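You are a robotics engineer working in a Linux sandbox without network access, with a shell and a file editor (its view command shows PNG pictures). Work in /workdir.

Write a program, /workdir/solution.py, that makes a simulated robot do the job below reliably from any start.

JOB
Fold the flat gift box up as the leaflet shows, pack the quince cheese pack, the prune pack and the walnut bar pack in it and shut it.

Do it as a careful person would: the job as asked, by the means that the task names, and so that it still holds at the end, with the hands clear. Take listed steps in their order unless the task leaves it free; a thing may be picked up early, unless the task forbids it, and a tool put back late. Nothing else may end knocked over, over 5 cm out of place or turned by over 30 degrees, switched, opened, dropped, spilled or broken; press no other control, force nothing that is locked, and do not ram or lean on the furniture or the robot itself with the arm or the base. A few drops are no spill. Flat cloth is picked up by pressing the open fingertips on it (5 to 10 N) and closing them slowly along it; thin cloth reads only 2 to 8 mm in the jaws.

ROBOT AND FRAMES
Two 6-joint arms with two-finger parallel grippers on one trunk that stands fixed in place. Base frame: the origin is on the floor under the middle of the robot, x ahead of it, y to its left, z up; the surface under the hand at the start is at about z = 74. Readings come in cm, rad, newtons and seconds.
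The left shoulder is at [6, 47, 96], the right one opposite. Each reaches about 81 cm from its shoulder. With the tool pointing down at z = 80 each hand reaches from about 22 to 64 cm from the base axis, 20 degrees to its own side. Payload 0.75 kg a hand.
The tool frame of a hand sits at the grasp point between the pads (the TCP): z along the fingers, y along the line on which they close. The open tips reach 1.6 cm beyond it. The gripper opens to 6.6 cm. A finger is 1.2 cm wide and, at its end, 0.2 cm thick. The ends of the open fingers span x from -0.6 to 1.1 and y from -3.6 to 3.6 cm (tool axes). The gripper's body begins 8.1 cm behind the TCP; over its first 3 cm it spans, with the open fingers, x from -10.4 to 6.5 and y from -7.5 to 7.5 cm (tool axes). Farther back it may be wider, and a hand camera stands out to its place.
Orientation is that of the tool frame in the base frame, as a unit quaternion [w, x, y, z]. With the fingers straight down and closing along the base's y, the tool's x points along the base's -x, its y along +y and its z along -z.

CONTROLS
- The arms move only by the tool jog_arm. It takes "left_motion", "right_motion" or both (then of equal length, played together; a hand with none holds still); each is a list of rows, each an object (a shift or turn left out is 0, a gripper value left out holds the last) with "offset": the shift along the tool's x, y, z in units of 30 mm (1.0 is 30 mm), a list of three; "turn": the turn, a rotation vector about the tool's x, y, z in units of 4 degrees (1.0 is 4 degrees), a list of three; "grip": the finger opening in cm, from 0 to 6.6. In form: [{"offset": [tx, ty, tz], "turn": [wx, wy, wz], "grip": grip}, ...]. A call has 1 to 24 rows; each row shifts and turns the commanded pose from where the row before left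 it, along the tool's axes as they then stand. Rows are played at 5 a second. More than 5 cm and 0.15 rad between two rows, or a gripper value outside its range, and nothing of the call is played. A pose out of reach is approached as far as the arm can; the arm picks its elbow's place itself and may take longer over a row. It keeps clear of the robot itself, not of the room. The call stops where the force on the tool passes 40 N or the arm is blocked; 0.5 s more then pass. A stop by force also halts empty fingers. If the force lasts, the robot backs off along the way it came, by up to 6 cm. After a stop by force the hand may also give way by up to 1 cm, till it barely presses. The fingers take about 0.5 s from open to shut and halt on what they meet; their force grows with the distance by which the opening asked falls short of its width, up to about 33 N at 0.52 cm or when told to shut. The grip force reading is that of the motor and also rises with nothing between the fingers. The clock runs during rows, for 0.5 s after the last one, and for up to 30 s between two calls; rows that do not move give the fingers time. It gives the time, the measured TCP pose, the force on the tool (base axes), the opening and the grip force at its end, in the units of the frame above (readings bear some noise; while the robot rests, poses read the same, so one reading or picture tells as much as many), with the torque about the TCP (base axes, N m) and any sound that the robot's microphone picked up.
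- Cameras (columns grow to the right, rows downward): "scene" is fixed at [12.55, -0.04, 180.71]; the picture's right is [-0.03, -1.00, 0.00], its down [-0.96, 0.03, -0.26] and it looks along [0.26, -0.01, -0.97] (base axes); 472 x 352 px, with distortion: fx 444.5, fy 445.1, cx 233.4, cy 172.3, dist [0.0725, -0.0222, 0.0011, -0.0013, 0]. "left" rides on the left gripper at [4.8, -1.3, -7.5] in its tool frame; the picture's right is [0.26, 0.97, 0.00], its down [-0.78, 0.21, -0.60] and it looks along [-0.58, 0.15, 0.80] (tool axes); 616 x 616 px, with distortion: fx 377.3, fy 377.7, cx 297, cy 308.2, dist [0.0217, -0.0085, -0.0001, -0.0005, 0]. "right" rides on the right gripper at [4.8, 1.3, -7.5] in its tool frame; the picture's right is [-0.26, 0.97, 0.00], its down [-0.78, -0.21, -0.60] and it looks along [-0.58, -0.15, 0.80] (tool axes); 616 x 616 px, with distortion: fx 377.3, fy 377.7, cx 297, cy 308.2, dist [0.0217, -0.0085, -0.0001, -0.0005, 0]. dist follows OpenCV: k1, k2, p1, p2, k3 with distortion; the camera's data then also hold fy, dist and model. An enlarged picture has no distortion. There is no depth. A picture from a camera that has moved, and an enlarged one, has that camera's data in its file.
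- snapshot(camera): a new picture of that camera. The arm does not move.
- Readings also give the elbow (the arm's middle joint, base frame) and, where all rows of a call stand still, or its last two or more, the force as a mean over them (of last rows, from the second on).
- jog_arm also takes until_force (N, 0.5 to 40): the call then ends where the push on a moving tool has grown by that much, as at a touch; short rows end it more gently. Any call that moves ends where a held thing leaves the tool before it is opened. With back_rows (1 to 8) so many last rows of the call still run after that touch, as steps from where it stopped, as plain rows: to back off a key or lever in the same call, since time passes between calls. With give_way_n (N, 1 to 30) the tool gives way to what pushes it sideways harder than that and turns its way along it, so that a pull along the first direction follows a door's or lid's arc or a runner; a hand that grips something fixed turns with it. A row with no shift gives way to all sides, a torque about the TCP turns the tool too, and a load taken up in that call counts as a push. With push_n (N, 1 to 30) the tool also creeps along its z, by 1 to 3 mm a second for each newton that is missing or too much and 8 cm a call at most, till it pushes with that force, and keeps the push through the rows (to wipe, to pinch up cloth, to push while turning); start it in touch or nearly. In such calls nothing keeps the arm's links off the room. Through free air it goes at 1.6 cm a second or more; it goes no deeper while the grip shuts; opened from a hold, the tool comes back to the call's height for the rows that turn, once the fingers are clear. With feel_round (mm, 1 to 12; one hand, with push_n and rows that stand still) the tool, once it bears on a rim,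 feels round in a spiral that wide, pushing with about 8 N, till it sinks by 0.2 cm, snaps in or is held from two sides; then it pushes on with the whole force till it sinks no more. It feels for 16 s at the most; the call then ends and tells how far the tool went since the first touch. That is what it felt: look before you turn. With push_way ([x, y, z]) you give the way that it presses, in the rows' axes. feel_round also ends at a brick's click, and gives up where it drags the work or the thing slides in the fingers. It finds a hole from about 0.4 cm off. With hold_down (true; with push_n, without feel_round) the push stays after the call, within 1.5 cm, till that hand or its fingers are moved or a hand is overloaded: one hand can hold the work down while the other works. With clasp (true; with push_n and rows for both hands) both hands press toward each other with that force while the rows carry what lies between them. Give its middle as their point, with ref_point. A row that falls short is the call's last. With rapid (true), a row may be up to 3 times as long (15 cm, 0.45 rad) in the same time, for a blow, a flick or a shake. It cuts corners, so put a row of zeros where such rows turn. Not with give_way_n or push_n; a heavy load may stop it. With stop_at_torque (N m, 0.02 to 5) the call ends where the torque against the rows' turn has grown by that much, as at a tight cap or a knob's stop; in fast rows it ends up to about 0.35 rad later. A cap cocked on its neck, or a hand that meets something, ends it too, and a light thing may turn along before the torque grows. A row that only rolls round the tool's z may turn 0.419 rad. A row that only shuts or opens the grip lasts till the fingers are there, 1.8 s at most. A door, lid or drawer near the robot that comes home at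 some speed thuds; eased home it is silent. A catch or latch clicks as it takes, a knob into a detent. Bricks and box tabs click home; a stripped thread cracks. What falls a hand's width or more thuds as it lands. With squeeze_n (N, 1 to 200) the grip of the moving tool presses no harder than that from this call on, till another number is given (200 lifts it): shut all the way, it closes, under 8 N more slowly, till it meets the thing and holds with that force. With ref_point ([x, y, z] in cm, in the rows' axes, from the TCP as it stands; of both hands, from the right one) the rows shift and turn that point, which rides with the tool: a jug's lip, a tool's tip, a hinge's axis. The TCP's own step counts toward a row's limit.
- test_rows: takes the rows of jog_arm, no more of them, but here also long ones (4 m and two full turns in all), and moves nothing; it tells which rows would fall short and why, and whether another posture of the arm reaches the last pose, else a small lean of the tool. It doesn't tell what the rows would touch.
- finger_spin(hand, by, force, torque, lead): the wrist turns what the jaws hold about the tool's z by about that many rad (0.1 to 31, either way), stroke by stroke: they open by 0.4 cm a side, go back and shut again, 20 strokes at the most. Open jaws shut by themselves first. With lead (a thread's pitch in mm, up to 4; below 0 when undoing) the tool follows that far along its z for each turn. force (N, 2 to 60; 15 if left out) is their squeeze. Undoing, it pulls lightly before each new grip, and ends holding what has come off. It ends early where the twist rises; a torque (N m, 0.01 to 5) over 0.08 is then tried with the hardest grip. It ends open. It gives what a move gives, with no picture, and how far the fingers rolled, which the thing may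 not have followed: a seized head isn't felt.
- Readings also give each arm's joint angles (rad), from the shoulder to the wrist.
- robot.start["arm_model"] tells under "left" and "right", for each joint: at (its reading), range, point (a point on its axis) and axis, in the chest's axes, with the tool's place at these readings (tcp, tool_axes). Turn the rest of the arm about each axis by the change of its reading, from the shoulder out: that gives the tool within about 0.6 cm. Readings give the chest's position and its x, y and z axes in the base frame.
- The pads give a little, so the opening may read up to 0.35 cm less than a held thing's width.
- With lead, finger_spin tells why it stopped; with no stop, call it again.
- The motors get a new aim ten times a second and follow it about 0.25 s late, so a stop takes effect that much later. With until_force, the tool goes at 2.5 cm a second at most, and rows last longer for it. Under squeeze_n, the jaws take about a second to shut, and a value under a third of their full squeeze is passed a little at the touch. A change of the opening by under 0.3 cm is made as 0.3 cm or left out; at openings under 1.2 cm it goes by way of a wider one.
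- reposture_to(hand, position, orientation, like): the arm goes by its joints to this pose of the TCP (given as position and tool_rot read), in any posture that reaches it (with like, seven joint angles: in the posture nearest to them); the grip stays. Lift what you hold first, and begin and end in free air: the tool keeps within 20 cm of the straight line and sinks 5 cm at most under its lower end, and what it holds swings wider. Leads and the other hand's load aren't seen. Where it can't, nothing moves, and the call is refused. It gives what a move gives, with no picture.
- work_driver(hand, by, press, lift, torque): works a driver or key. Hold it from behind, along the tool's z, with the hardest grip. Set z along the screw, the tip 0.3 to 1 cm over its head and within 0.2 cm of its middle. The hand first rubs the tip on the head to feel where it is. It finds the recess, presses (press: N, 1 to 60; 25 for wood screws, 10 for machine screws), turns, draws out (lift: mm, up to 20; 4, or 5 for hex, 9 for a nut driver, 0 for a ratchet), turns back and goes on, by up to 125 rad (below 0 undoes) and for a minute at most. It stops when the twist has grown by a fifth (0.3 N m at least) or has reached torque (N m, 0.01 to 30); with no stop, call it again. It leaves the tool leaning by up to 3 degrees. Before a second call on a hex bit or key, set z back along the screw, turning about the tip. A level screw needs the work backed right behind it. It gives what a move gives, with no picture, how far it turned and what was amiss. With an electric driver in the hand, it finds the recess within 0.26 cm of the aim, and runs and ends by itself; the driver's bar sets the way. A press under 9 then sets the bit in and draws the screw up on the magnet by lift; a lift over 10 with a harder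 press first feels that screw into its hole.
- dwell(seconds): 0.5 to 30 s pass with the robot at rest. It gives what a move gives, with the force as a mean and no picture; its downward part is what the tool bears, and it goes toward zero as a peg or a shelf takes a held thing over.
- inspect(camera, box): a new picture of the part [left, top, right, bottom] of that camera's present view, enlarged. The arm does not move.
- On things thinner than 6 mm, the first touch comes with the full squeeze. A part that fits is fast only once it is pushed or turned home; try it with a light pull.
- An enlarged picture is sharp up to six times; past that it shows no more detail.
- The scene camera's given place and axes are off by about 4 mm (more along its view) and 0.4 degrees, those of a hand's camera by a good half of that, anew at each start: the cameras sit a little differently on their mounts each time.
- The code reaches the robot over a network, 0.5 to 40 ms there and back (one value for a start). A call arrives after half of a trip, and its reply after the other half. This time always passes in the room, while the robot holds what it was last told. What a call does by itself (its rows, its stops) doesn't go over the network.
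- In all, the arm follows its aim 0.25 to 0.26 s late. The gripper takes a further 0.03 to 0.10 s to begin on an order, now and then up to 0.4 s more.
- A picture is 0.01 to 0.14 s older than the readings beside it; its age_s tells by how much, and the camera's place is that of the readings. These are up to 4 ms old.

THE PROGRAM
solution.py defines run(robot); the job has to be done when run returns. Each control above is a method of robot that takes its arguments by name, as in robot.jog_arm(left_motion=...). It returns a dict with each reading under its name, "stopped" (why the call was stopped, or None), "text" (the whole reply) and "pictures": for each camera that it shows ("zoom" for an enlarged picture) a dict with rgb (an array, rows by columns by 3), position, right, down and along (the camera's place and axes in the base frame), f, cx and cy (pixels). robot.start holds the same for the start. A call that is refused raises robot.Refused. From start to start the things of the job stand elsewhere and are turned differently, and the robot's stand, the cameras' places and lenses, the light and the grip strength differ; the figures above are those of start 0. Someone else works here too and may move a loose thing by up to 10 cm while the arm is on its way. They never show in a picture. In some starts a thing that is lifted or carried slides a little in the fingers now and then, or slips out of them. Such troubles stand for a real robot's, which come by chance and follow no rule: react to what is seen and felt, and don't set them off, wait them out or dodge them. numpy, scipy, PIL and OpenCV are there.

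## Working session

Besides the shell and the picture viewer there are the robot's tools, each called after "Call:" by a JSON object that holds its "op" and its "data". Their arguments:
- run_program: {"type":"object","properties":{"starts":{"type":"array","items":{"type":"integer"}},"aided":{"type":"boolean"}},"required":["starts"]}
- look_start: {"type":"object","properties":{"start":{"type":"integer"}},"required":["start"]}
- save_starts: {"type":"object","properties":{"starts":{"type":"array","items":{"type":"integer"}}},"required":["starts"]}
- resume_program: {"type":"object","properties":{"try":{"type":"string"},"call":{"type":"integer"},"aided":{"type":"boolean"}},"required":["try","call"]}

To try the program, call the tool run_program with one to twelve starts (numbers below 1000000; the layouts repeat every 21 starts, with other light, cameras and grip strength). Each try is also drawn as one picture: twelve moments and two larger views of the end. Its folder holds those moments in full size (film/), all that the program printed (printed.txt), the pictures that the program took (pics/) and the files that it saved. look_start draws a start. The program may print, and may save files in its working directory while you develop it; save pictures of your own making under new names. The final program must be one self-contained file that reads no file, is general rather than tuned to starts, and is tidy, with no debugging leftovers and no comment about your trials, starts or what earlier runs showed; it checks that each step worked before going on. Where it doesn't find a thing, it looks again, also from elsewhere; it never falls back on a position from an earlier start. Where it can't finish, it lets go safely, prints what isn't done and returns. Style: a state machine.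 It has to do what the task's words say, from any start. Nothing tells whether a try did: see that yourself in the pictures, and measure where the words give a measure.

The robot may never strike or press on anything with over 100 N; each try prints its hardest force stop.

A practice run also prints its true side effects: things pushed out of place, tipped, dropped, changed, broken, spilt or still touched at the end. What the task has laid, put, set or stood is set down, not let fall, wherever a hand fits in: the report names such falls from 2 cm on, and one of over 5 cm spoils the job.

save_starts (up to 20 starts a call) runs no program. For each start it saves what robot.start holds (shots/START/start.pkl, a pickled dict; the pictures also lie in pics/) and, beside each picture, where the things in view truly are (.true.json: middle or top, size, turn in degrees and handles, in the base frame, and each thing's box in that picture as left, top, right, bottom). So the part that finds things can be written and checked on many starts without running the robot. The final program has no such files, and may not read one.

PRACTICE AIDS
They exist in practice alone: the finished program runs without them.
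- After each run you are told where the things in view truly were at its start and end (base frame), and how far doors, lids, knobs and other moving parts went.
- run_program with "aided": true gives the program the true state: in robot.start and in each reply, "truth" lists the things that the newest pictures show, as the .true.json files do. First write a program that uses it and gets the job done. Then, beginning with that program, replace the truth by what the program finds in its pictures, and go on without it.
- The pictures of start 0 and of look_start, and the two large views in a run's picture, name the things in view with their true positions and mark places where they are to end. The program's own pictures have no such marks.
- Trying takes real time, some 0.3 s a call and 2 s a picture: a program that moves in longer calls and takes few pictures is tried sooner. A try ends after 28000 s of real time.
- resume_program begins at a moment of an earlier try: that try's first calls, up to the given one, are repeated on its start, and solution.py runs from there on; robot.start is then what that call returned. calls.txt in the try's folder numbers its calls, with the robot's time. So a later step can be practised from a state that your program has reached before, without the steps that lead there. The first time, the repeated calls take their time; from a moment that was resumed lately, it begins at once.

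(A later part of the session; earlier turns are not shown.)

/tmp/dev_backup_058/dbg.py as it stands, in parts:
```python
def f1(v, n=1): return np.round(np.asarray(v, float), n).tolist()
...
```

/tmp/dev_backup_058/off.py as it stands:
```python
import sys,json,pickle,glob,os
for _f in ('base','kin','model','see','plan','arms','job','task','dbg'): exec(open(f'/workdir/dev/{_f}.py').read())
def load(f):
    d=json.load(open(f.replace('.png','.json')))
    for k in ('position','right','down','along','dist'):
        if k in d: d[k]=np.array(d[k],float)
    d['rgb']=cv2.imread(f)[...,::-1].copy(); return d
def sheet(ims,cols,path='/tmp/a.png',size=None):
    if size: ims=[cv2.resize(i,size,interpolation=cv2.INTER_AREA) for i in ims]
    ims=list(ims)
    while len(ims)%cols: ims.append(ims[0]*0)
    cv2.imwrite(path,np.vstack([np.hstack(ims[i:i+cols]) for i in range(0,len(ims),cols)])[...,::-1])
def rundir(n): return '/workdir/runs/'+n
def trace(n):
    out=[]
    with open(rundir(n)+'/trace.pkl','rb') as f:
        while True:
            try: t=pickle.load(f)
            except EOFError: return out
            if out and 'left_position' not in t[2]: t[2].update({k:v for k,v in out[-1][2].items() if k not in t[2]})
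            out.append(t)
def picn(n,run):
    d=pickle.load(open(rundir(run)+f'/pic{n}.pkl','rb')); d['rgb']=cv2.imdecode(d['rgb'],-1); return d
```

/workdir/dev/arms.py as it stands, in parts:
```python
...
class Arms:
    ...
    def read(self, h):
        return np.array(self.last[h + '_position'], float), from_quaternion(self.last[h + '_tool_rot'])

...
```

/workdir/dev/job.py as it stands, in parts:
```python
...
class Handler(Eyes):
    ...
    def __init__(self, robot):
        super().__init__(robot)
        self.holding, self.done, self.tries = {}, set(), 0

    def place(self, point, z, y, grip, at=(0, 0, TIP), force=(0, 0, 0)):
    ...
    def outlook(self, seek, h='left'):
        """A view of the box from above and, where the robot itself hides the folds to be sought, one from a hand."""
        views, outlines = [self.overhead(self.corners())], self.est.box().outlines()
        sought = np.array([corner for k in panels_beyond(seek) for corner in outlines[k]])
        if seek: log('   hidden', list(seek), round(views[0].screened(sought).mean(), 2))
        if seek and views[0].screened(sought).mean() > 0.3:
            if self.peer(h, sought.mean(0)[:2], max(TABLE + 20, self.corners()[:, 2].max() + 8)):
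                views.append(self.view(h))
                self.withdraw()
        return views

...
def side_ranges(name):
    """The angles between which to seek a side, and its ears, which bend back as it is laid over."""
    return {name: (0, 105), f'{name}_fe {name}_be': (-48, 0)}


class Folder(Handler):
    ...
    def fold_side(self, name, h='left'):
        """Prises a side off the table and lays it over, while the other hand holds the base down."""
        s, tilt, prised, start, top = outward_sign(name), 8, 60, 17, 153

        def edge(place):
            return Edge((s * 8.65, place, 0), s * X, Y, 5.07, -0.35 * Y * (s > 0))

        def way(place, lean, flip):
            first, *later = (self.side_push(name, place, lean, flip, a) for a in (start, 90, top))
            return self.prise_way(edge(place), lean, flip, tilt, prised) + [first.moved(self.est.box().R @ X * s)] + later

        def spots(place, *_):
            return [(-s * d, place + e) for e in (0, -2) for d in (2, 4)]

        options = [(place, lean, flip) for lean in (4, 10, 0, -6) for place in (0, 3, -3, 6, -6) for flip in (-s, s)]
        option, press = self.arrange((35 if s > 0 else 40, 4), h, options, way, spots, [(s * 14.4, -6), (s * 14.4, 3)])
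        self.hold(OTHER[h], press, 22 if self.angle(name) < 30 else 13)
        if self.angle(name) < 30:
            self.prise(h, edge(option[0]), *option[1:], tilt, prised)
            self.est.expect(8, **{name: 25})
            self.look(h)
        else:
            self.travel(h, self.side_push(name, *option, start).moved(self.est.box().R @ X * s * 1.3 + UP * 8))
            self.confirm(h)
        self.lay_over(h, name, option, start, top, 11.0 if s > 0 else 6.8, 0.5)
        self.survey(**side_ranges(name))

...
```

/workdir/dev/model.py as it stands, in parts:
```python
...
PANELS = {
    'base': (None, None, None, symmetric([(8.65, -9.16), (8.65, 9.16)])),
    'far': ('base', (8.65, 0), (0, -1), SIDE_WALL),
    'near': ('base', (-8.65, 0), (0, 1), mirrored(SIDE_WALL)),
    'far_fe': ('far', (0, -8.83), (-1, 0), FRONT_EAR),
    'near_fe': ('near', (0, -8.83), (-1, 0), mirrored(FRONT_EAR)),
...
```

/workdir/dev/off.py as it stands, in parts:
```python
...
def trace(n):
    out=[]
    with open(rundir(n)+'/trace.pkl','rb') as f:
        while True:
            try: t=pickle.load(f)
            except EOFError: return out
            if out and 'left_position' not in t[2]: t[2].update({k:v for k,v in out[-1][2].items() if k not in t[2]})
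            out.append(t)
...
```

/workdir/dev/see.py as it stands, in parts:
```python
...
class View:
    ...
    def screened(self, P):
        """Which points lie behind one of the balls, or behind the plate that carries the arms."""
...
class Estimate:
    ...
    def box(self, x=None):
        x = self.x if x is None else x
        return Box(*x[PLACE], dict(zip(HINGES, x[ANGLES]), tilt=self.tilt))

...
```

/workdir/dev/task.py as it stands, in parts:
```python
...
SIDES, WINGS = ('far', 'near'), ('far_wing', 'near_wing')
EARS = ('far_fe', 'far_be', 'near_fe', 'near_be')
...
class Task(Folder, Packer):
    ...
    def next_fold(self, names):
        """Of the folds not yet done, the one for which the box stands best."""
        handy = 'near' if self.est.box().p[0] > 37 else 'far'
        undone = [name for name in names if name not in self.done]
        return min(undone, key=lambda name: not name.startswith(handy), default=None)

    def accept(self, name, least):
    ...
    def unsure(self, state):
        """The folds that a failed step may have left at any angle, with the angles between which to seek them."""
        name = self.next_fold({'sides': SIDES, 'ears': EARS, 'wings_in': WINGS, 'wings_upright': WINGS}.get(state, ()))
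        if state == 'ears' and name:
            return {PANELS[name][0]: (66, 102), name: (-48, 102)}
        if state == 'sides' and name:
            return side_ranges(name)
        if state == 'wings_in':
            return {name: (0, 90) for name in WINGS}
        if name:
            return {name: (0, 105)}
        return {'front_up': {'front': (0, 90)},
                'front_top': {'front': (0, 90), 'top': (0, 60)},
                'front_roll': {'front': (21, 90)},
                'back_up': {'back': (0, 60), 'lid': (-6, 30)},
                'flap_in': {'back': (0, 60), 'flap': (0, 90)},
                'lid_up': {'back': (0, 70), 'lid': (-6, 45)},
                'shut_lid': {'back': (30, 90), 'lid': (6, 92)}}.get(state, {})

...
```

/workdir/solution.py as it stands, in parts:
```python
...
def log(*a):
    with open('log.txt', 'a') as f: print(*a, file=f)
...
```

```bash
cd /workdir/dev; ./s 064; for s in 71 79 80; do echo "-- $s"; grep -A1 -E "^   hidden" ../runs/064_start$s/log.txt | grep -v '^--' | paste - - | cut -c1-190; grep -E "edge|STOP" ../runs/064_start$s/log.txt | cut -c1-140; done; ./prs 064 | cut -c1-170
```

```text
064_start71 orient0 calibrate4 clear23 
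  !! clear 45 stopped in row 5 (right hand): the held thing left the tool; the commanded pose is now the measured one
     
  !! clear 67 stopped in row 6 (right hand): the held thing left the tool; the commanded pose is now the measured one
     
  !! clear 89 stopped in row 6 (right hand): the held thing left the tool; the commanded pose is now the measured one
     sides121 > > ears194 > front_up280 > (inner 22/0) front_top304 > front_roll321 > click back_up344 wings_in367 > (near_wing 21/66) 
  !! wings_in 415 a wing has sprung back
     flap_in421 wings_upright438 (back -0/10) > lid_up490 pack520 shut_lid572 
  END back=88 front=89 inner=90 near_be=90 near_fe?=90 near_wing=94 near=90 lid=94 flap=85 far_be?=93 far_fe?=90 far_wing=92 far=90 top=89 real=1968
064_start79 orient0 calibrate4 clear23 sides57 > > ears145 > > > front_up281 > (inner 20/0) front_top307 > front_roll325 > click back_up350 wings_in369 flap_in404 wings_upright421 > (back -1/10) lid_up473 pack500 shut_lid573 
  END back?=88 front=89 inner=91 near_be?=90 near_fe=90 near_wing=90 near=90 lid=93 flap=87 far_be?=90 far_fe?=90 far_wing?=94 far?=89 top=88 real=2026
064_start80 orient0 calibrate4 clear23 sides68 
  !! sides 82 stopped in row 2 (right hand): the force on the tool passed its limit at 40 N (the readings are from after the st
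     
  !! sides 108 stopped in row 2 (right hand): the force on the tool passed its limit at 40 N (the readings are from after the s
     > 
  !! sides 151 the fingertip has slipped off the edge
     (far -0/36) > > (far 20/36) ears243 > > front_up362 > (inner 23/0) front_top386 > front_roll405 > click back_up430 wings_in452 flap_in487 wings_upright507 > (back -1/11) lid_up557 pack583 shut_lid644 
  END back?=88 front=89 inner=90 near_be?=90 near_fe=90 near_wing=91 near=89 lid=93 flap=87 far_be?=90 far_fe?=90 far_wing?=95 far?=89 top=89 real=2190
-- 71
   hidden ['near', 'near_fe near_be'] 0.5	[166] look s+l 0.94 520 d=[-0.4,-0.0,-0.6] WRONG {near: 84/88, near_be: -13/-17} near_be=-17 near_fe=-17 near=88 box=40.9,4.3,7
   hidden ['far', 'far_fe far_be'] 0.75	[194] look s+l 0.92 358 d=[-0.4,0.0,-0.5] WRONG {near: 84/87} far_be=-14 far_fe?=-14 far=87 box=40.8,5.0,9
   hidden ['front'] 0.0	[304] look s 0.91 297 d=[-0.3,0.1,0.5] WRONG {inner: 10/5} back=0 front?=44 inner=5 top=4 box=35.5,3.6,0
   hidden ['back', 'lid'] 0.6	[367] look s+l 0.82 460 d=[-0.3,-0.0,0.3] WRONG {inner: 96/93} back=34 front?=89 lid=-1 flap=-1 far_be=93 top=86 box=35.2,4.1,0
   hidden ['far_wing'] 0.62	[388] look s+l 0.87 399 d=[-0.4,0.0,0.1]  back=35 front?=89 inner?=93 lid=-3 far_wing=66 top=86 box=35.2,4.3,0
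   hidden ['near_wing'] 0.25	[415] look s 0.86 318 d=[-0.4,0.1,0.4] WRONG {near_wing: 21/66} back=35 inner=94 near_wing=66 lid=-3 top=85 box=38.4,-3.9,-5
   hidden ['far_wing', 'near_wing'] 0.5	[421] look s+l 0.81 494 d=[-0.4,0.2,0.4]   
   hidden ['flap'] 0.25	[438] look s 0.88 355 d=[-0.4,0.1,0.3]  back=16 flap=69 top=84 
   hidden ['near_wing'] 0.62	[460] look s+l 0.88 619 d=[-0.4,0.1,-0.1] WRONG {near_wing: 90/94} back=12 near_wing=94 near?=89 lid=-1 box=38.4,-3.5,-4
   hidden ['far_wing'] 0.75	[490] look s+l 0.91 435 d=[-0.4,0.2,0.0] WRONG {near_wing: 91/94} back=12 lid=-1 far_wing=92 box=36.5,-6.2,5
   hidden ['back'] 0.5	[511] look s+l 0.79 541 d=[-0.5,0.1,0.5] WRONG {near_wing: 91/94} back=43 inner=95 lid=15 top=84 box=36.9,-6.3,4
   edge 24.4
  STOP 45 stopped in row 5 (right hand): the held thing left the tool; the commanded pose is now the measured one
  STOP 67 stopped in row 6 (right hand): the held thing left the tool; the commanded pose is now the measured one
  STOP 89 stopped in row 6 (right hand): the held thing left the tool; the commanded pose is now the measured one
  STOP 327 stopped in row 8 (right hand): the held thing left the tool; the commanded pose is now the measured one
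-- 79
   hidden ['near', 'near_fe near_be'] 0.0	[101] look s 0.93 434 d=[-0.6,-0.0,0.1]  near_be?=-19 near_fe=-19 near?=88 box=44.3,6.0,-2
   hidden ['far', 'far_fe far_be'] 0.0	[145] look s 0.78 316 d=[-0.5,-0.1,-0.2]  far_be?=-12 far_fe?=-12 far?=87 box=36.2,8.9,8
   hidden ['front'] 0.0	[307] look s 0.87 378 d=[-0.5,-0.0,-0.2] WRONG {inner: 10/7} front=44 inner=7 top=4 box=38.1,4.1,2
   hidden ['back', 'lid'] 0.0	[369] look s 0.85 428 d=[-0.6,0.0,-0.2] WRONG {top: 83/87} back?=33 front=89 lid=-1 top=87 box=37.9,4.0,1
   hidden ['far_wing'] 0.0	[387] look s 0.85 434 d=[-0.6,-0.0,-0.0] WRONG {top: 83/86} back?=34 lid=-3 far_wing=67 far?=89 top=86 box=37.9,4.0,1
   hidden ['near_wing'] 0.0	[404] look s 0.87 442 d=[-0.6,0.0,-0.3] WRONG {top: 83/86} back?=35 inner=93 near_wing=65 lid=-3 flap=-1 top=86 box=38.0,4.0,1
   hidden ['flap'] 0.0	[421] look s 0.86 474 d=[-0.7,-0.0,-0.3] WRONG {back: 21/17, lid: -6/-1} back?=17 flap=68 box=38.0,3.9,1
   hidden ['near_wing'] 0.0	[450] look s 0.88 517 d=[-0.7,0.1,0.0] WRONG {near_wing: 94/90} back?=12 near_wing=90 lid?=-1 far_be?=92 box=37.5,-6.0,1
   hidden ['far_wing'] 0.0	[473] look s 0.88 508 d=[-0.6,0.2,-0.6] WRONG {near_wing: 94/90} back?=12 lid?=-1 far_wing?=94 box=37.5,-6.2,2
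   hidden ['back'] 0.0	[491] look s 0.83 468 d=[-0.7,0.1,0.3] WRONG {near_wing: 93/90} back?=42 lid?=15 top=84 box=37.7,-6.0,1
   edge 26.1
  STOP 333 stopped in row 8 (right hand): the held thing left the tool; the commanded pose is now the measured one
-- 80
   hidden ['near', 'near_fe near_be'] 0.5	[94] look s+l 0.97 463 d=[-0.2,-0.1,-0.2]   box=36.9,17.9,-12
   hidden ['far', 'far_fe far_be'] 0.5	[120] look s+l 0.91 371 d=[-0.1,-0.0,-0.2]   box=36.6,18.3,-12
   hidden ['near', 'near_fe near_be'] 0.0	[160] look s 0.72 217 d=[-0.1,0.0,-0.8] WRONG {far: -0/36, near_fe: -5/0, near_be: -4/0} far?=36 box=37.8,7.3,0
   hidden ['near', 'near_fe near_be'] 0.0	[202] look s 0.77 263 d=[-0.3,0.0,-0.2] WRONG {far: -0/35, near: 83/88} near_be=-15 near_fe=-15 near?=88 box=41.6,3.8,-1
   hidden ['far', 'far_fe far_be'] 0.17	[243] look s 0.94 360 d=[-0.1,0.1,-1.0] WRONG {near: 84/87} far_be=-12 far_fe?=-12 far?=87 box=33.9,7.2,10
   hidden ['front'] 0.0	[386] look s 0.89 352 d=[-0.2,0.0,-0.5] WRONG {inner: 10/5} front=44 inner=5 top=5 box=37.7,3.6,-2
   hidden ['back', 'lid'] 0.38	[452] look s+l 0.85 532 d=[-0.2,0.0,-0.3] WRONG {top: 83/87, inner: 95/92} back=33 front=89 inner=92 lid=-1 top=87 box=37.8,3.9,-3
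   hidden ['far_wing'] 0.25	[470] look s 0.89 371 d=[-0.3,-0.1,-0.5] WRONG {top: 83/86} back=35 front=89 lid=-3 far_wing=66 top=86 box=37.9,4.2,-3
   hidden ['near_wing'] 0.25	[487] look s 0.91 407 d=[-0.2,-0.1,-0.7] WRONG {top: 83/86, near_wing: 62/66} front=89 near_wing=66 lid=-3 top=86 box=38.0,4.1,-3
   hidden ['flap'] 1.0	[507] look s+l 0.88 493 d=[-0.2,-0.1,-0.3]  back=18 front=89 inner=93 flap=68 top=86 
   hidden ['near_wing'] 0.0	[536] look s 0.90 449 d=[-0.3,0.0,-0.2] WRONG {near_wing: 89/92} back?=13 near_wing=92 lid=-1 box=37.3,-6.0,1
   hidden ['far_wing'] 0.12	[557] look s 0.91 458 d=[-0.2,0.0,-0.6]  back?=13 lid=-1 far_wing=95 box=37.4,-6.1,2
   hidden ['back'] 0.0	[574] look s 0.91 503 d=[-0.3,0.0,0.2]  back?=42 inner=94 lid=15 box=37.4,-5.9,1
   edge 21.3
  STOP 82 stopped in row 2 (right hand): the force on the tool passed its limit at 40 N (the readings are from after the stop); the commande
  STOP 108 stopped in row 2 (right hand): the force on the tool passed its limit at 40 N (the readings are from after the stop); the command
SETBACK sides 151 the fingertip has slipped off the edge
  STOP 413 stopped in row 8 (right hand): the held thing left the tool; the commanded pose is now the measured one
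near ok 71 (-6,10,-1) at -0.4,-0.1,-0.6 dn 0.1 14 in 0.0,0.3,0.0 F-20,14,12 r -0.2,0.1,0.0 F14,7,24 up -1.4,0.3,-1.2 -> None [0.1,-0.3,0.7]
far ok 71 (6,10,-1) at -0.5,-0.1,-0.5 dn -0.1 14 in -0.1,-0.1,0.1 F27,-3,-3 r -0.5,0.2,0.1 F-14,-15,29 up -0.2,0.1,0.1 -> None [0.1,0.1,0.3]
near ok 79 (-6,10,1) at -0.6,0.0,-0.6 dn -0.3 10 in 0.1,0.2,0.0 F-22,16,11 r -0.0,-0.1,0.1 F6,2,24 up -1.0,0.1,-0.9 -> None [0.0,-0.0,-0.2]
far ok 79 (3,10,-1) at -0.5,-0.1,-0.4 dn -0.3 11 in -0.2,0.0,0.1 F19,2,-5 r -0.1,0.1,0.1 F-10,-13,33 up -0.3,0.1,0.1 -> None [0.1,-0.1,0.3]
far STOP 80 (-3,10,-1) at -0.3,-0.3,-0.3 dn -0.0 12 in None up None -> None [0.1,0.2,0.1]
far STOP 80 (-3,10,-1) at -0.2,-0.1,-0.3 dn -0.0 14 in None up None -> None [0.1,0.1,0.1]
far SLIP 80 (6,10,-1) at -0.2,-0.1,0.0 dn -0.0 12 in -0.5,-0.1,0.0 F34,-5,-5 r -1.0,0.3,0.2 F-9,2,27 up -1.9,-0.5,-1.2 -> None [0.1,0.1,-0.8]
near ok 80 (-3,4,1) at -0.3,-0.1,-0.3 dn -0.1 14 in 0.1,0.4,-0.0 F-20,4,11 r -0.3,-0.1,0.2 F5,-1,23 up -0.9,0.4,-1.2 -> None [0.0,0.1,-0.1]
far ok 80 (-3,10,-1) at -1.1,-0.3,-0.4 dn -0.1 16 in -3.5,-1.4,0.0 F10,-1,1 r 0.1,0.1,0.3 F-13,-14,29 up None -> None [0.1,-0.1,-0.2]
```

```bash
cd /workdir/dev; awk '/== sides/{c++} c>=1 && c<=3' ../runs/064_start80/log.txt | cut -c1-200 | head -60; python3 - <<'E'
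exec(open('/workdir/dev/off.py').read())
T=trace('064_start80')
for n in list(range(72,84))+list(range(98,110)):
    r=T[n][2]; print(n,T[n][4],r['right_force'],r['left_force'],f1(T[n][3]['right'][2]))
E
```

```text
== sides n=68 t=112 real=132
   choose left 1.2 (-3, 10, -1)
[70] look r 0.91 68 d=[-0.4,0.1,-0.2]   
[72] bear 22 sent 8 idle 6 r:[-2.2,-4.9,1.0] e=[-0.2,0.1,0.2] F=[-6,-15,22] g=4.96  box=37.3,17.6,-12
[73] bear 22 sent 13 idle 6 r:[-2.2,-4.9,1.0] e=[-0.2,0.1,0.2] F=[-4,-10,25] g=4.96  box=37.4,17.7,-12
[74] bear 22 sent 16 idle 6 r:[-2.2,-4.9,0.9] e=[-0.2,0.1,0.2] F=[-2,-12,30] g=4.96  
[77] look l 0.70 87 d=[-0.2,-0.3,-0.2]   
[79] look l 0.62 54 d=[-0.3,-0.3,-0.3]   
[80] down l:[14.1,-3.0,0.1] e=[-0.3,-0.0,-0.0] F=[3,-1,12] g=6.55  
  STOP 82 stopped in row 2 (right hand): the force on the tool passed its limit at 40 N (the readings are from after the stop); the commanded pose is now the me
SETBACK sides 82 stopped in row 2 (right hand): the force on the tool passed its limit at 40 N (the readings are from after the stop); the commanded pose is now the measured one
   hidden ['near', 'near_fe near_be'] 0.5
[94] look s+l 0.97 463 d=[-0.2,-0.1,-0.2]   box=36.9,17.9,-12
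== sides n=94 t=159 real=189
   choose left 1.0 (-3, 10, -1)
[96] look r 0.92 71 d=[-0.2,-0.1,-0.2]   
[98] bear 22 sent 8 idle 6 r:[-2.3,-5.1,1.0] e=[-0.3,-0.1,0.3] F=[-2,-5,19] g=4.96  
[99] bear 22 sent 14 idle 6 r:[-2.3,-5.1,1.0] e=[-0.3,-0.1,0.3] F=[2,8,22] g=4.96  
[100] bear 22 sent 18 idle 6 r:[-2.4,-5.1,1.0] e=[-0.4,-0.1,0.2] F=[2,8,28] g=4.96  
[103] look l 0.71 88 d=[-0.1,-0.1,-0.3]   
[105] look l 0.73 62 d=[-0.2,-0.1,-0.3]   
[106] down l:[14.4,-2.9,0.1] e=[-0.1,0.1,-0.0] F=[4,-1,14] g=6.51  
  STOP 108 stopped in row 2 (right hand): the force on the tool passed its limit at 40 N (the readings are from after the stop); the commanded pose is now the me
SETBACK sides 108 stopped in row 2 (right hand): the force on the tool passed its limit at 40 N (the readings are from after the stop); the commanded pose is now the measured one
   hidden ['far', 'far_fe far_be'] 0.5
[120] look s+l 0.91 371 d=[-0.1,-0.0,-0.2]   box=36.6,18.3,-12
== sides n=120 t=212 real=256
   choose left 0.9 (-3, 10, -1)
   place [38.0, 6.0, 0.0] 1.3
[122] look r 0.87 124 d=[-0.1,-0.0,-0.2]   
[124] bear 7 sent 1 idle 4 r:[-0.4,-13.9,0.6] e=[-0.4,0.1,0.1] F=[0,0,7] g=4.96  
[125] bear 7 sent 4 idle 4 r:[-0.4,-13.9,0.6] e=[-0.4,0.1,0.1] F=[-5,-8,12] g=4.96  
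[127] look l 0.89 39 d=[-0.1,0.0,-0.2]   
[129] bear 7 sent 1 idle 4 l:[-0.1,21.9,0.6] e=[-0.1,-0.1,0.1] F=[-1,-1,12] g=5.0  
[130] wiped l:[-0.5,8.8,0.6] e=[0.1,-1.0,0.1] F=[-4,9,8] g=5.0 r:[7.4,-26.0,0.5] e=[0.4,-0.5,0.1] F=[4,9,4] g=5.0  box=38.3,6.9,0
[131] dragged l:[-0.6,9.1,0.7] e=[0.0,-0.7,0.2] F=[4,-8,-3] g=5.0 r:[7.4,-26.1,0.5] e=[0.5,-0.6,0.1] F=[-5,-6,12] g=4.96  box=38.3,6.8,0
[136] look s 0.98 295 d=[-0.2,0.1,-0.8]   box=38.3,7.0,0
   choose left 1.2 (6, 10, -1)
[138] look r 0.99 84 d=[-0.2,0.1,-0.8]   
[140] bear 22 sent 8 idle 6 r:[-4.6,6.2,0.9] e=[-0.6,0.2,0.2] F=[-5,-12,22] g=4.96  
[141] bear 22 sent 12 idle 6 r:[-4.6,6.2,0.9] e=[-0.6,0.2,0.2] F=[-1,2,24] g=4.96  box=38.3,7.1,0
[142] bear 22 sent 15 idle 6 r:[-4.6,6.2,0.9] e=[-0.6,0.2,0.2] F=[-5,-15,29] g=4.96  
[145] look l 0.78 112 d=[-0.2,-0.1,0.1]   box=38.3,7.1,-1
[147] look l 0.67 53 d=[-0.2,-0.1,0.0]   
[148] down l:[14.3,6.2,0.1] e=[-0.1,0.2,-0.0] F=[-3,4,12] g=6.55  
[150] in l:[13.2,5.9,0.1] e=[-0.5,-0.1,0.0] F=[34,-5,-5] g=6.62 r:[-5.0,6.3,0.9] e=[-1.0,0.3,0.2] F=[-9,2,27] g=4.96 far=1 box=37.8,7.1,-1
[151] up l:[9.3,5.5,3.2] e=[-1.9,-0.5,-1.2] F=[16,-6,-4] g=6.59 far=73 box=37.7,7.1,-1
SETBACK sides 151 the fingertip has slipped off the edge
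   hidden ['near', 'near_fe near_be'] 0.0
[160] look s 0.72 217 d=[-0.1,0.0,-0.8] WRONG {far: -0/36, near_fe: -5/0, near_be: -4/0} far?=36 box=37.8,7.3,0
72 jog_arm [-6.4, -15.3, 21.9] [0.4, -0.6, 0.0] [0.0, 0.0, -8.5]
73 jog_arm [-3.6, -10.1, 24.7] [0.7, 0.0, 0.0] [0.0, 0.0, -12.8]
74 jog_arm [-2.5, -11.7, 29.5] [0.3, -0.9, 0.2] [0.0, 0.0, -15.7]
75 jog_arm [-2.2, -7.9, 29.8] [-11.8, 9.0, -0.6] [0.0, 0.0, -15.7]
76 jog_arm [-1.9, -7.0, 30.4] [-12.4, 10.1, 0.5] [0.0, 0.0, -15.7]
77 snapshot [-1.9, -7.0, 30.4] [-12.4, 10.1, 0.5] [0.0, 0.0, -15.7]
78 jog_arm [-2.1, -8.8, 28.9] [1.8, -0.8, 3.4] [0.0, 0.0, -15.7]
79 snapshot [-2.1, -8.8, 28.9] [1.8, -0.8, 3.4] [0.0, 0.0, -15.7]
80 jog_arm [-2.1, -7.3, 28.9] [2.6, -0.9, 12.1] [0.0, 0.0, -15.7]
81 jog_arm [-1.6, 8.4, 27.2] [23.7, -11.1, -3.9] [2.0, -0.4, -15.7]
82 jog_arm [-1.0, -3.2, 2.4] [-9.5, 7.0, 0.7] [4.7, -1.0, -15.7]
83 jog_arm [0.0, -2.6, 0.0] [0.0, 0.2, -5.4] [0.0, 0.0, 0.0]
98 jog_arm [-1.7, -4.9, 18.8] [2.3, -0.5, -1.2] [0.0, 0.0, -8.5]
99 jog_arm [2.0, 7.8, 21.6] [1.1, -1.2, -0.9] [0.0, 0.0, -13.5]
100 jog_arm [2.0, 7.8, 28.2] [1.4, -0.1, -1.5] [0.0, 0.0, -17.5]
101 jog_arm [1.3, 4.1, 26.7] [-12.2, 8.1, -0.1] [0.0, 0.0, -17.5]
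102 jog_arm [1.6, 2.6, 26.5] [-12.0, 9.8, 1.0] [0.0, 0.0, -17.5]
103 snapshot [1.6, 2.6, 26.5] [-12.0, 9.8, 1.0] [0.0, 0.0, -17.5]
104 jog_arm [1.9, 2.3, 27.1] [2.1, -1.2, 3.7] [0.0, 0.0, -17.5]
105 snapshot [1.9, 2.3, 27.1] [2.1, -1.2, 3.7] [0.0, 0.0, -17.5]
106 jog_arm [1.6, 4.4, 26.6] [4.4, -1.3, 14.3] [0.0, 0.0, -17.5]
107 jog_arm [-0.6, 5.8, 30.2] [22.6, -9.6, -1.8] [2.0, -0.4, -17.5]
108 jog_arm [-4.1, -2.8, 8.0] [-2.3, 1.0, 4.9] [5.1, -1.1, -17.5]
109 jog_arm [-1.0, 3.4, -1.5] [4.4, -4.1, -5.4] [0.0, 0.0, 0.0]
```

```bash
cd /workdir/dev; sed -n '/== clear n=23/,/== sides/p' ../runs/064_start71/log.txt | cut -c1-170 | head -70; for r in 055 059 061; do ./s $r | grep -o '!! [a-z_]* [0-9]* .*' | sed -E 's/!! ([a-z_]+) [0-9]+ /\1: /; s/row [0-9]+/row/' | cut -c1-95; done | sort | uniq -c | sort -rn
```

```text
== clear n=23 t=50 real=52
[24] pack quince s 0.42 d=[-0.5,-0.2,-3.2]  
[25] pack quince s 0.93 d=[-0.5,0.0,-0.1]  
[26] pack prune s 0.77 d=[-0.2,0.0,2.7]  
[27] pack prune s 0.82 d=[-0.4,0.1,0.2]  
[28] pack walnut s 0.84 d=[-0.1,-0.2,2.8]  
[29] pack walnut s 0.90 d=[-0.4,-0.0,-0.4]  
   pack walnut ((0, 0, 1), 0)
[31] pack walnut r 0.94 d=[-0.1,-0.2,-0.2]  
[33] pack walnut r 0.94 d=[0.3,-0.4,-0.4]  
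[36] pack walnut s 0.77 d=[0.0,-0.3,2.9]  
[37] pack walnut s 0.90 d=[-0.4,-0.1,0.2]  
   pack walnut ((0, 0, 1), 0)
[40] pack walnut r 0.94 d=[-0.1,-0.2,0.0]  
[42] pack walnut r 0.92 d=[-0.1,-0.3,-0.1]  
[44] grasp r:[-11.5,-24.1,-0.0] e=[-0.1,-0.1,-0.3] F=[0,-1,6] g=3.93  
  STOP 45 stopped in row 5 (right hand): the held thing left the tool; the commanded pose is now the measured one
SETBACK clear 45 stopped in row 5 (right hand): the held thing left the tool; the commanded pose is now the measured one
[52] look s 0.97 228 d=[-0.2,-0.2,-0.6]   
== clear n=52 t=90 real=99
[53] pack quince s 0.42 d=[-0.6,0.5,-67.0]  
[54] pack quince s 0.93 d=[-0.6,0.1,-0.4]  
[55] pack prune s 0.81 d=[-0.1,0.0,-0.1]  
[56] pack prune s 0.84 d=[-0.5,0.2,0.1]  
[57] pack walnut s 0.87 d=[-0.1,-0.2,-0.6]  
[58] pack walnut s 0.91 d=[-0.4,0.1,-0.1]  
   pack walnut ((0, 0, 1), 0)
[61] pack walnut r 0.94 d=[-0.1,-0.2,-0.3]  
[64] pack walnut r 0.93 d=[-0.1,-0.2,-0.3]  
[66] grasp r:[-11.5,-24.3,0.3] e=[-0.0,0.0,-0.0] F=[1,2,4] g=3.93  
  STOP 67 stopped in row 6 (right hand): the held thing left the tool; the commanded pose is now the measured one
SETBACK clear 67 stopped in row 6 (right hand): the held thing left the tool; the commanded pose is now the measured one
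[74] look s 0.97 228 d=[-0.2,-0.2,-0.6]   
== clear n=74 t=118 real=136
[75] pack quince s 0.45 d=[-0.5,-0.2,-4.0]  
[76] pack quince s 0.93 d=[-0.6,0.1,-0.4]  
[77] pack prune s 0.77 d=[-0.3,0.1,2.6]  
[78] pack prune s 0.83 d=[-0.5,0.3,0.1]  
[79] pack walnut s 0.81 d=[-0.0,-0.1,1.5]  
[80] pack walnut s 0.90 d=[-0.4,0.1,-0.3]  
   pack walnut ((0, 0, 1), 0)
[83] pack walnut r 0.94 d=[-0.1,-0.2,-0.5]  
[86] pack walnut r 0.93 d=[-0.1,-0.2,-0.6]  
[88] grasp r:[-12.5,-25.3,0.1] e=[-0.2,-0.3,-0.2] F=[-2,0,4] g=3.93  
  STOP 89 stopped in row 6 (right hand): the held thing left the tool; the commanded pose is now the measured one
SETBACK clear 89 stopped in row 6 (right hand): the held thing left the tool; the commanded pose is now the measured one
[96] look s 0.97 228 d=[-0.2,-0.2,-0.6]   
== clear n=96 t=147 real=165
[97] pack quince s 0.45 d=[-1.8,0.7,-48.3]  
[98] pack quince s 0.93 d=[-0.6,0.1,-0.4]  
[99] pack prune s 0.77 d=[-0.3,0.2,2.6]  
[100] pack prune s 0.83 d=[-0.5,0.3,0.0]  
[101] pack walnut s 0.84 d=[-0.1,-0.2,3.4]  
[102] pack walnut s 0.91 d=[-0.4,0.0,-0.0]  
   pack walnut ((0, 0, 1), 0)
[105] pack walnut r 0.94 d=[-0.1,-0.3,-0.3]  
[109] pack walnut r 0.92 d=[-0.1,-0.3,-0.2]  
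[111] grasp r:[-13.2,-25.8,0.2] e=[0.0,0.0,-0.1] F=[2,2,5] g=3.93  
[116] down r:[-24.2,-36.1,0.2] e=[-0.2,-0.1,-0.1] F=[1,3,6] g=3.93  
[119] pack walnut r 0.94 d=[-0.2,-0.3,0.1]  
== sides n=121 t=181 real=199
     34 sides: the fingertip has slipped off the edge
     12 sides: stopped in row (right hand): the force on the tool passed its limit at 40 N (the reading
      4 sides: the fold "near" has sprung back
      4 sides: left hand out of reach, approached as far as the arm can: row (row 1: the arm would meet
      4 shut_lid: the lid does not lie flush
      2 wings_upright: the box is not where it was
      2 shut_lid: stopped in row (right hand): the force on the tool passed its limit at 40 N (the read
      2 pack: stopped in row (right hand): the held thing left the tool; the commanded pose is now the 
      2 front_up: the card is not between the fingers
      1 wings_upright: the fold "far_wing" has sprung back
      1 wings_upright: stopped in row (left hand): the force on the tool passed its limit at 41 N (the 
      1 sides: the pressing fingers did not get down
      1 shut_lid: stopped in row (right hand): the force on the tool passed its limit at 44 N (the read
      1 ears: a pose is out of reach
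      1 clear: the walnut pack is not between the fingers
      1 clear: stopped in row (right hand): the held thing left the tool; the commanded pose is now the
```

```bash
cd /workdir/dev; python3 - <<'E'
def sub(f,a,b,n=1):
    s=open(f).read(); assert s.count(a)==n,(f,a,s.count(a)); open(f,'w').write(s.replace(a,b))
sub('job.py','''        if seek and views[0].screened(sought).mean() > 0.3:
''','''        if seek and views[0].screened(sought).any():
''')
sub('job.py','''"""A view of the box from above and, where the robot itself hides the folds to be sought, one from a hand."""''',
 '''"""A view of the box from above and, where the robot hides a part of the folds to be sought, one from a hand."""''')
sub('job.py',"        self.holding, self.done, self.tries = {}, set(), 0\n","        self.holding, self.done, self.fold, self.tries = {}, set(), None, 0\n")
sub('task.py','''        """Of the folds not yet done, the one for which the box stands best."""
        handy = 'near' if self.est.box().p[0] > 37 else 'far'
        undone = [name for name in names if name not in self.done]
        return min(undone, key=lambda name: not name.startswith(handy), default=None)
''','''        """Takes up, of the folds not yet done, the one for which the box stands best."""
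        handy = 'near' if self.est.box().p[0] > 37 else 'far'
        undone = [name for name in names if name not in self.done]
        self.fold = min(undone, key=lambda name: not name.startswith(handy), default=None)
        return self.fold
''')
sub('task.py','''        name = self.next_fold({'sides': SIDES, 'ears': EARS, 'wings_in': WINGS, 'wings_upright': WINGS}.get(state, ()))
        if state == 'ears' and name:
            return {PANELS[name][0]: (66, 102), name: (-48, 102)}
        if state == 'sides' and name:
            return side_ranges(name)
        if state == 'wings_in':
            return {name: (0, 90) for name in WINGS}
        if name:
            return {name: (0, 105)}
        return {'front_up': {'front': (0, 90)},
                'front_top': {'front': (0, 90), 'top': (0, 60)},
                'front_roll': {'front': (21, 90)},
                'back_up': {'back': (0, 60), 'lid': (-6, 30)},
                'flap_in': {'back': (0, 60), 'flap': (0, 90)},
''','''        if state == 'sides':
            return side_ranges(self.fold)
        if state == 'ears':
            return {PANELS[self.fold][0]: (66, 102), self.fold: (-48, 102)}
        return {'front_up': {'front': (0, 90)},
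                'front_top': {'front': (0, 90), 'top': (0, 60)},
                'front_roll': {'front': (21, 90)},
                'back_up': {'back': (0, 60), 'lid': (-6, 30)},
                'wings_in': dict.fromkeys(WINGS, (0, 90)),
                'flap_in': {'back': (0, 60), 'flap': (0, 90)},
                'wings_upright': {self.fold: (0, 105)},
''')
sub('job.py','''        options = [(place, lean, flip) for lean in (4, 10, 0, -6) for place in (0, 3, -3, 6, -6) for flip in (-s, s)]
''','''        places = np.roll([0, 3, -3, 6, -6], -self.tries).tolist()
        options = [(place, lean, flip) for lean in (4, 10, 0, -6) for place in places for flip in (-s, s)]
''')
E
cat mkfinal; cat fuzz.py | head -60
```

```text
#!/usr/bin/env python3
import os,re,sys,py_compile
os.chdir('/workdir/dev')
HEAD='''"""Folds a flat gift box up, packs three packs in it and shuts it, with two soft arms.

A model of the box (its place and its fourteen folds) is fitted to the card's edges in the pictures, together with the errors
of the arms' readings. The hands' aims are worked out in that model. A state machine takes the leaflet's steps in their order,
checks each, and after a setback lets go, looks again and repeats the step. Lengths are in centimetres, forces in newtons,
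the folds' and the hands' angles in degrees, and joint angles and yaws in radians.
"""
'''
parts=[open(f+'.py').read().strip('\n') for f in 'base kin model see plan arms job task'.split()]
src=HEAD+'\n\n\n'.join(parts)+'\n\n\ndef run(robot):\n    Task(robot).work()\n'
drop=re.compile(r'^\s*(self\.show\(|self\.seen\(|self\.seen_pack\(|self\.mark\(|log\(|if not isinstance\(setback, Setback\): log)')
src=''.join(l for l in src.splitlines(True) if not drop.match(l))
out=sys.argv[1] if len(sys.argv)>1 else '../solution.py'
open(out,'w').write(src); py_compile.compile(out,cfile='/tmp/x.pyc',doraise=True)
print(len(src.splitlines()),'lines, longest',max(map(len,src.splitlines())))
"""Replays a run up to a state, then drives the rarely used branches against a kinematic stand-in."""
import sys,pickle,json,copy,traceback,numpy as np,cv2,math
src,rd=sys.argv[1:3]; rd='/workdir/runs/'+rd
T=[]
with open(rd+'/trace.pkl','rb') as f:
    while True:
        try: T.append(pickle.load(f))
        except EOFError: break
hit=set(); M=sys.monitoring; M.use_tool_id(1,'c')
def line(code,n):
    if code.co_filename==src: hit.add(n)
    return M.DISABLE
M.register_callback(1,M.events.LINE,line); M.set_events(1,M.events.LINE)
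g={}; exec(compile(open(src).read(),src,'exec'),g); globals().update({k:v for k,v in g.items() if not k.startswith('__')})
def load(f):
    d=json.load(open(f.replace('.png','.json'))); d['rgb']=cv2.imread(f)[...,::-1].copy(); return d
class Refused(Exception): pass
class Replay:
    Refused=Refused
    def __init__(s): s.n=0; s.pics={}; s.start=dict(T[0][2],pictures={'scene':load(rd+'/pics/000_scene.png')})
    def __getattr__(s,control):
        def call(**a):
            s.n+=1; r=dict(T[s.n][2]); assert T[s.n][4]==control
            if control in('snapshot','inspect'):
                d=pickle.load(open(rd+f'/pic{s.n}.pkl','rb')); d['rgb']=cv2.imdecode(d['rgb'],-1); d.pop('est')
                k=a['camera'] if control=='snapshot' else 'zoom'; r['pictures']={k:d}; s.pics[k]=d
            return r
        return call
class Stub:
    Refused=Refused
    def __init__(s,t,pics,width,stop=0,refuse=0,seed=0):
        s.r=dict(t.last); s.pose={h:t.sent[h] for h in HANDS}; s.pics=pics; s.width=width; s.n=0; s.stop=stop; s.refuse=refuse; s.rng=np.random.default_rng(seed)
    def reply(s,**k):
        s.n+=1
        for h,(p,R) in s.pose.items():
            q=ik(h,p,R,np.delete(s.r[h+'_joint angles'],2))
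            if q is not None: s.r.update({h+'_position':p.tolist(),h+'_tool_rot':to_quaternion(R),h+'_joint angles':np.insert(q,2,0).tolist()})
        return dict(s.r,stopped=k.get('stopped'),text='',heard=None,pictures=s.pics)
    def jog_arm(s,**a):
        json.dumps(a)
        if s.rng.random()<s.refuse: raise Refused('refused')
        for h in HANDS:
            for row in a.get(h+'_motion',[]):
                p,R=s.pose[h]; assert np.linalg.norm(row['offset'])*3<5 and np.linalg.norm(row['turn'])*4<8.59,row
                s.pose[h]=p+R@row['offset']*3,R@rotv(np.radians(row['turn'])*4)
                if 'grip' in row: assert 0<=row['grip']<=6.6,row; s.r[h+'_gripper_width']=row['grip'] or s.width[h]
        return s.reply(stopped=s.rng.choice(['force at row 1','the thing left the tool at row 1']).item() if s.rng.random()<s.stop else None)
    def reposture_to(s,hand,position,orientation): s.pose[hand]=np.array(position),from_quaternion(orientation); return s.reply()
    def dwell(s,**a): return s.reply()
    snapshot=inspect=dwell
R=Replay(); t=Task(R); saved={}; state='orient'
def keep(t):
    robot,t.robot=t.robot,None; c=copy.deepcopy(t); t.robot=robot; return c
while state!='finished':
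    saved.setdefault(state,(keep(t),dict(R.pics)))
    try: state=getattr(t,state)(); t.tries=0
    except Setback: t.tries+=1; t.recover(state)
def trial(tag,state,f,width=None,blind=True,**kw):
    t=keep(saved[state][0]); t.robot=Stub(t,saved[state][1],width or {'left':.3,'right':.3},**kw)
    if blind: t.look=lambda *a,**k: 0.9
```

```bash
cd /workdir/dev; python3 - <<'E'
s=open('job.py').read()
a="        if seek: log('   hidden', list(seek), round(views[0].screened(sought).mean(), 2))\n"
assert a in s
open('job.py','w').write(s.replace(a,"        log('   hidden', list(seek), seek and round(views[0].screened(sought).mean(), 2))\n"))
E
./mkfinal; grep -n "log(\|self.show\|f1(" ../solution.py | grep -v "np.log\|math.log"; sed -n 60,200p fuzz.py; timeout 560 python3 fuzz.py /workdir/solution.py 064_start79 2>&1 | tail -50 | cut -c1-200
```

```text
2429 lines, longest 130
    if blind: t.look=lambda *a,**k: 0.9
    try: out=f(t)
    except Setback as e: out='Setback: %s'%e
    except Exception: out=traceback.format_exc()[-900:]
    print(tag,state,t.robot.n,out,flush=True)
W={'left':.3,'right':1.1}
def angles(**a): return lambda t: (t.est.expect(2,**a),setattr(t,'tries',1),t.front_roll())[-1]
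trial('roll','front_roll',angles(front=52,top=52,inner=60),W)
trial('roll','front_roll',angles(front=80,top=60,inner=70),W)
trial('roll','front_roll',lambda t:(t.withdraw(),angles(front=52,top=52,inner=60)(t))[-1],W)
trial('ears again','back_up',lambda t:(setattr(t,'tries',1),t.back_up())[-1],{'left':.3,'right':.9})
trial('drag1','front_up',lambda t:(t.est.expect(2,back=20),t.drag_box(np.array([36.,4,.1])))[-1])
for name in PACKS: trial('rake '+name,'sides',lambda t:t.rake(name))
trial('noreach','pack',lambda t:(setattr(t,'handling',lambda *a:None),t.pack())[-1])
for i,state in enumerate(saved):
    trial('work',state,lambda t:t.work(state),stop=.05,refuse=.02,seed=i)
for state in ('sides','pack'): trial('work seeing',state,lambda t:t.work(state),blind=False,stop=.02,seed=1)
pickle.dump(hit,open('/tmp/nfuzz.pkl.cov','wb'))

work calibrate 22 op=.05,refuse=.02,seed=i)
                                ~~~~~~^^^^^^^
  File "/workdir/solution.py", line 2416, in work
    state, troubled, self.tries = getattr(self, state)(), False, 0
                                  ~~~~~~~~~~~~~~~~~~~~^^
  File "/workdir/solution.py", line 2238, in clear
    self.locate(name)
    ~~~~~~~~~~~^^^^^^
  File "/workdir/solution.py", line 2046, in locate
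    for view in self.searches(([] if rough is None else [rough.p[:2]]) + [self.est.box().p[:2], *LOOKOUTS]):
                ~~~~~~~~~~~~~^^^^^^^^^^^^^^^^^^^^^^^^^^^^^^^^^^^^^^^^^^^^^^^^^^^^^^^^^^^^^^^^^^^^^^^^^^^^^^
  File "/workdir/solution.py", line 2038, in searches
    yield self.view(h)
          ~~~~~~~~~^^^
  File "/workdir/solution.py", line 1128, in view
    pic = self.call('snapshot', camera=cam)['pictures'][cam]
          ~~~~~~~~~~~~~~~~~~~~~~~~~~~~~~~~~~~~~~~~~~~~~^^^^^
KeyError: 'right'

Not done: the step "clear" and all after it, since refused.
work clear 133 None
Not done: the step "sides" and all after it, since refused.
work sides 216 None
Not done: the step "front_roll" and all after it, since refused.
work ears 430 None
Not done: the step "front_roll" and all after it, since the inner wall has not rolled in.
work front_up 212 None
Not done: the step "front_roll" and all after it, since the inner wall has not rolled in.
work front_top 164 None
Not done: the step "front_roll" and all after it, since the inner wall has not rolled in.
work front_roll 102 None
Not done: the step "back_up" and all after it, since the double wall is not between the fingers.
work back_up 73 None
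Not done: the step "wings_in" and all after it, since the double wall is not between the fingers.
work wings_in 64 None
Not done: the step "flap_in" and all after it, since refused.
work flap_in 69 None
Not done: the step "wings_upright" and all after it, since the double wall is not between the fingers.
work wings_upright 52 None
Not done: the step "lid_up" and all after it, since the double wall is not between the fingers.
work lid_up 70 None
Not done: the step "pack" and all after it, since force at row 1.
work pack 153 None
Not done: the step "shut_lid" and all after it, since refused.
work shut_lid 111 None
Not done: the step "sides" and all after it, since force at row 1.
work seeing sides 574 None
Not done: the step "pack" and all after it, since the quince pack is not between the fingers.
work seeing pack 160 None
```

```bash
cd /workdir/dev; timeout 570 python3 fuzz.py /workdir/solution.py 064_start79 > /tmp/fz.txt 2>&1; grep -E "Error" /tmp/fz.txt; head -12 /tmp/fz.txt | cut -c1-150; cp ../solution.py old/final3.py; md5sum ../solution.py
```

```text
AttributeError: 'Stub' object has no attribute 'start'
KeyError: 'right'
roll front_roll 29 Setback: the tabs have not clicked
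roll front_roll 25 Setback: the tabs have not clicked
roll front_roll 40 Setback: the tabs have not clicked
ears again back_up 54 wings_in
drag1 front_up 13 None
rake quince sides 8 None
rake prune sides 8 None
rake walnut sides 8 None
noreach pack 124 Setback: the quince pack is out of reach
work orient 0 Traceback (most recent call last):
  File "/workdir/dev/fuzz.py", line 61, in trial
    try: out=f(t)
452fd440f80e94b3fede5cc7377d93ec  ../solution.py
```

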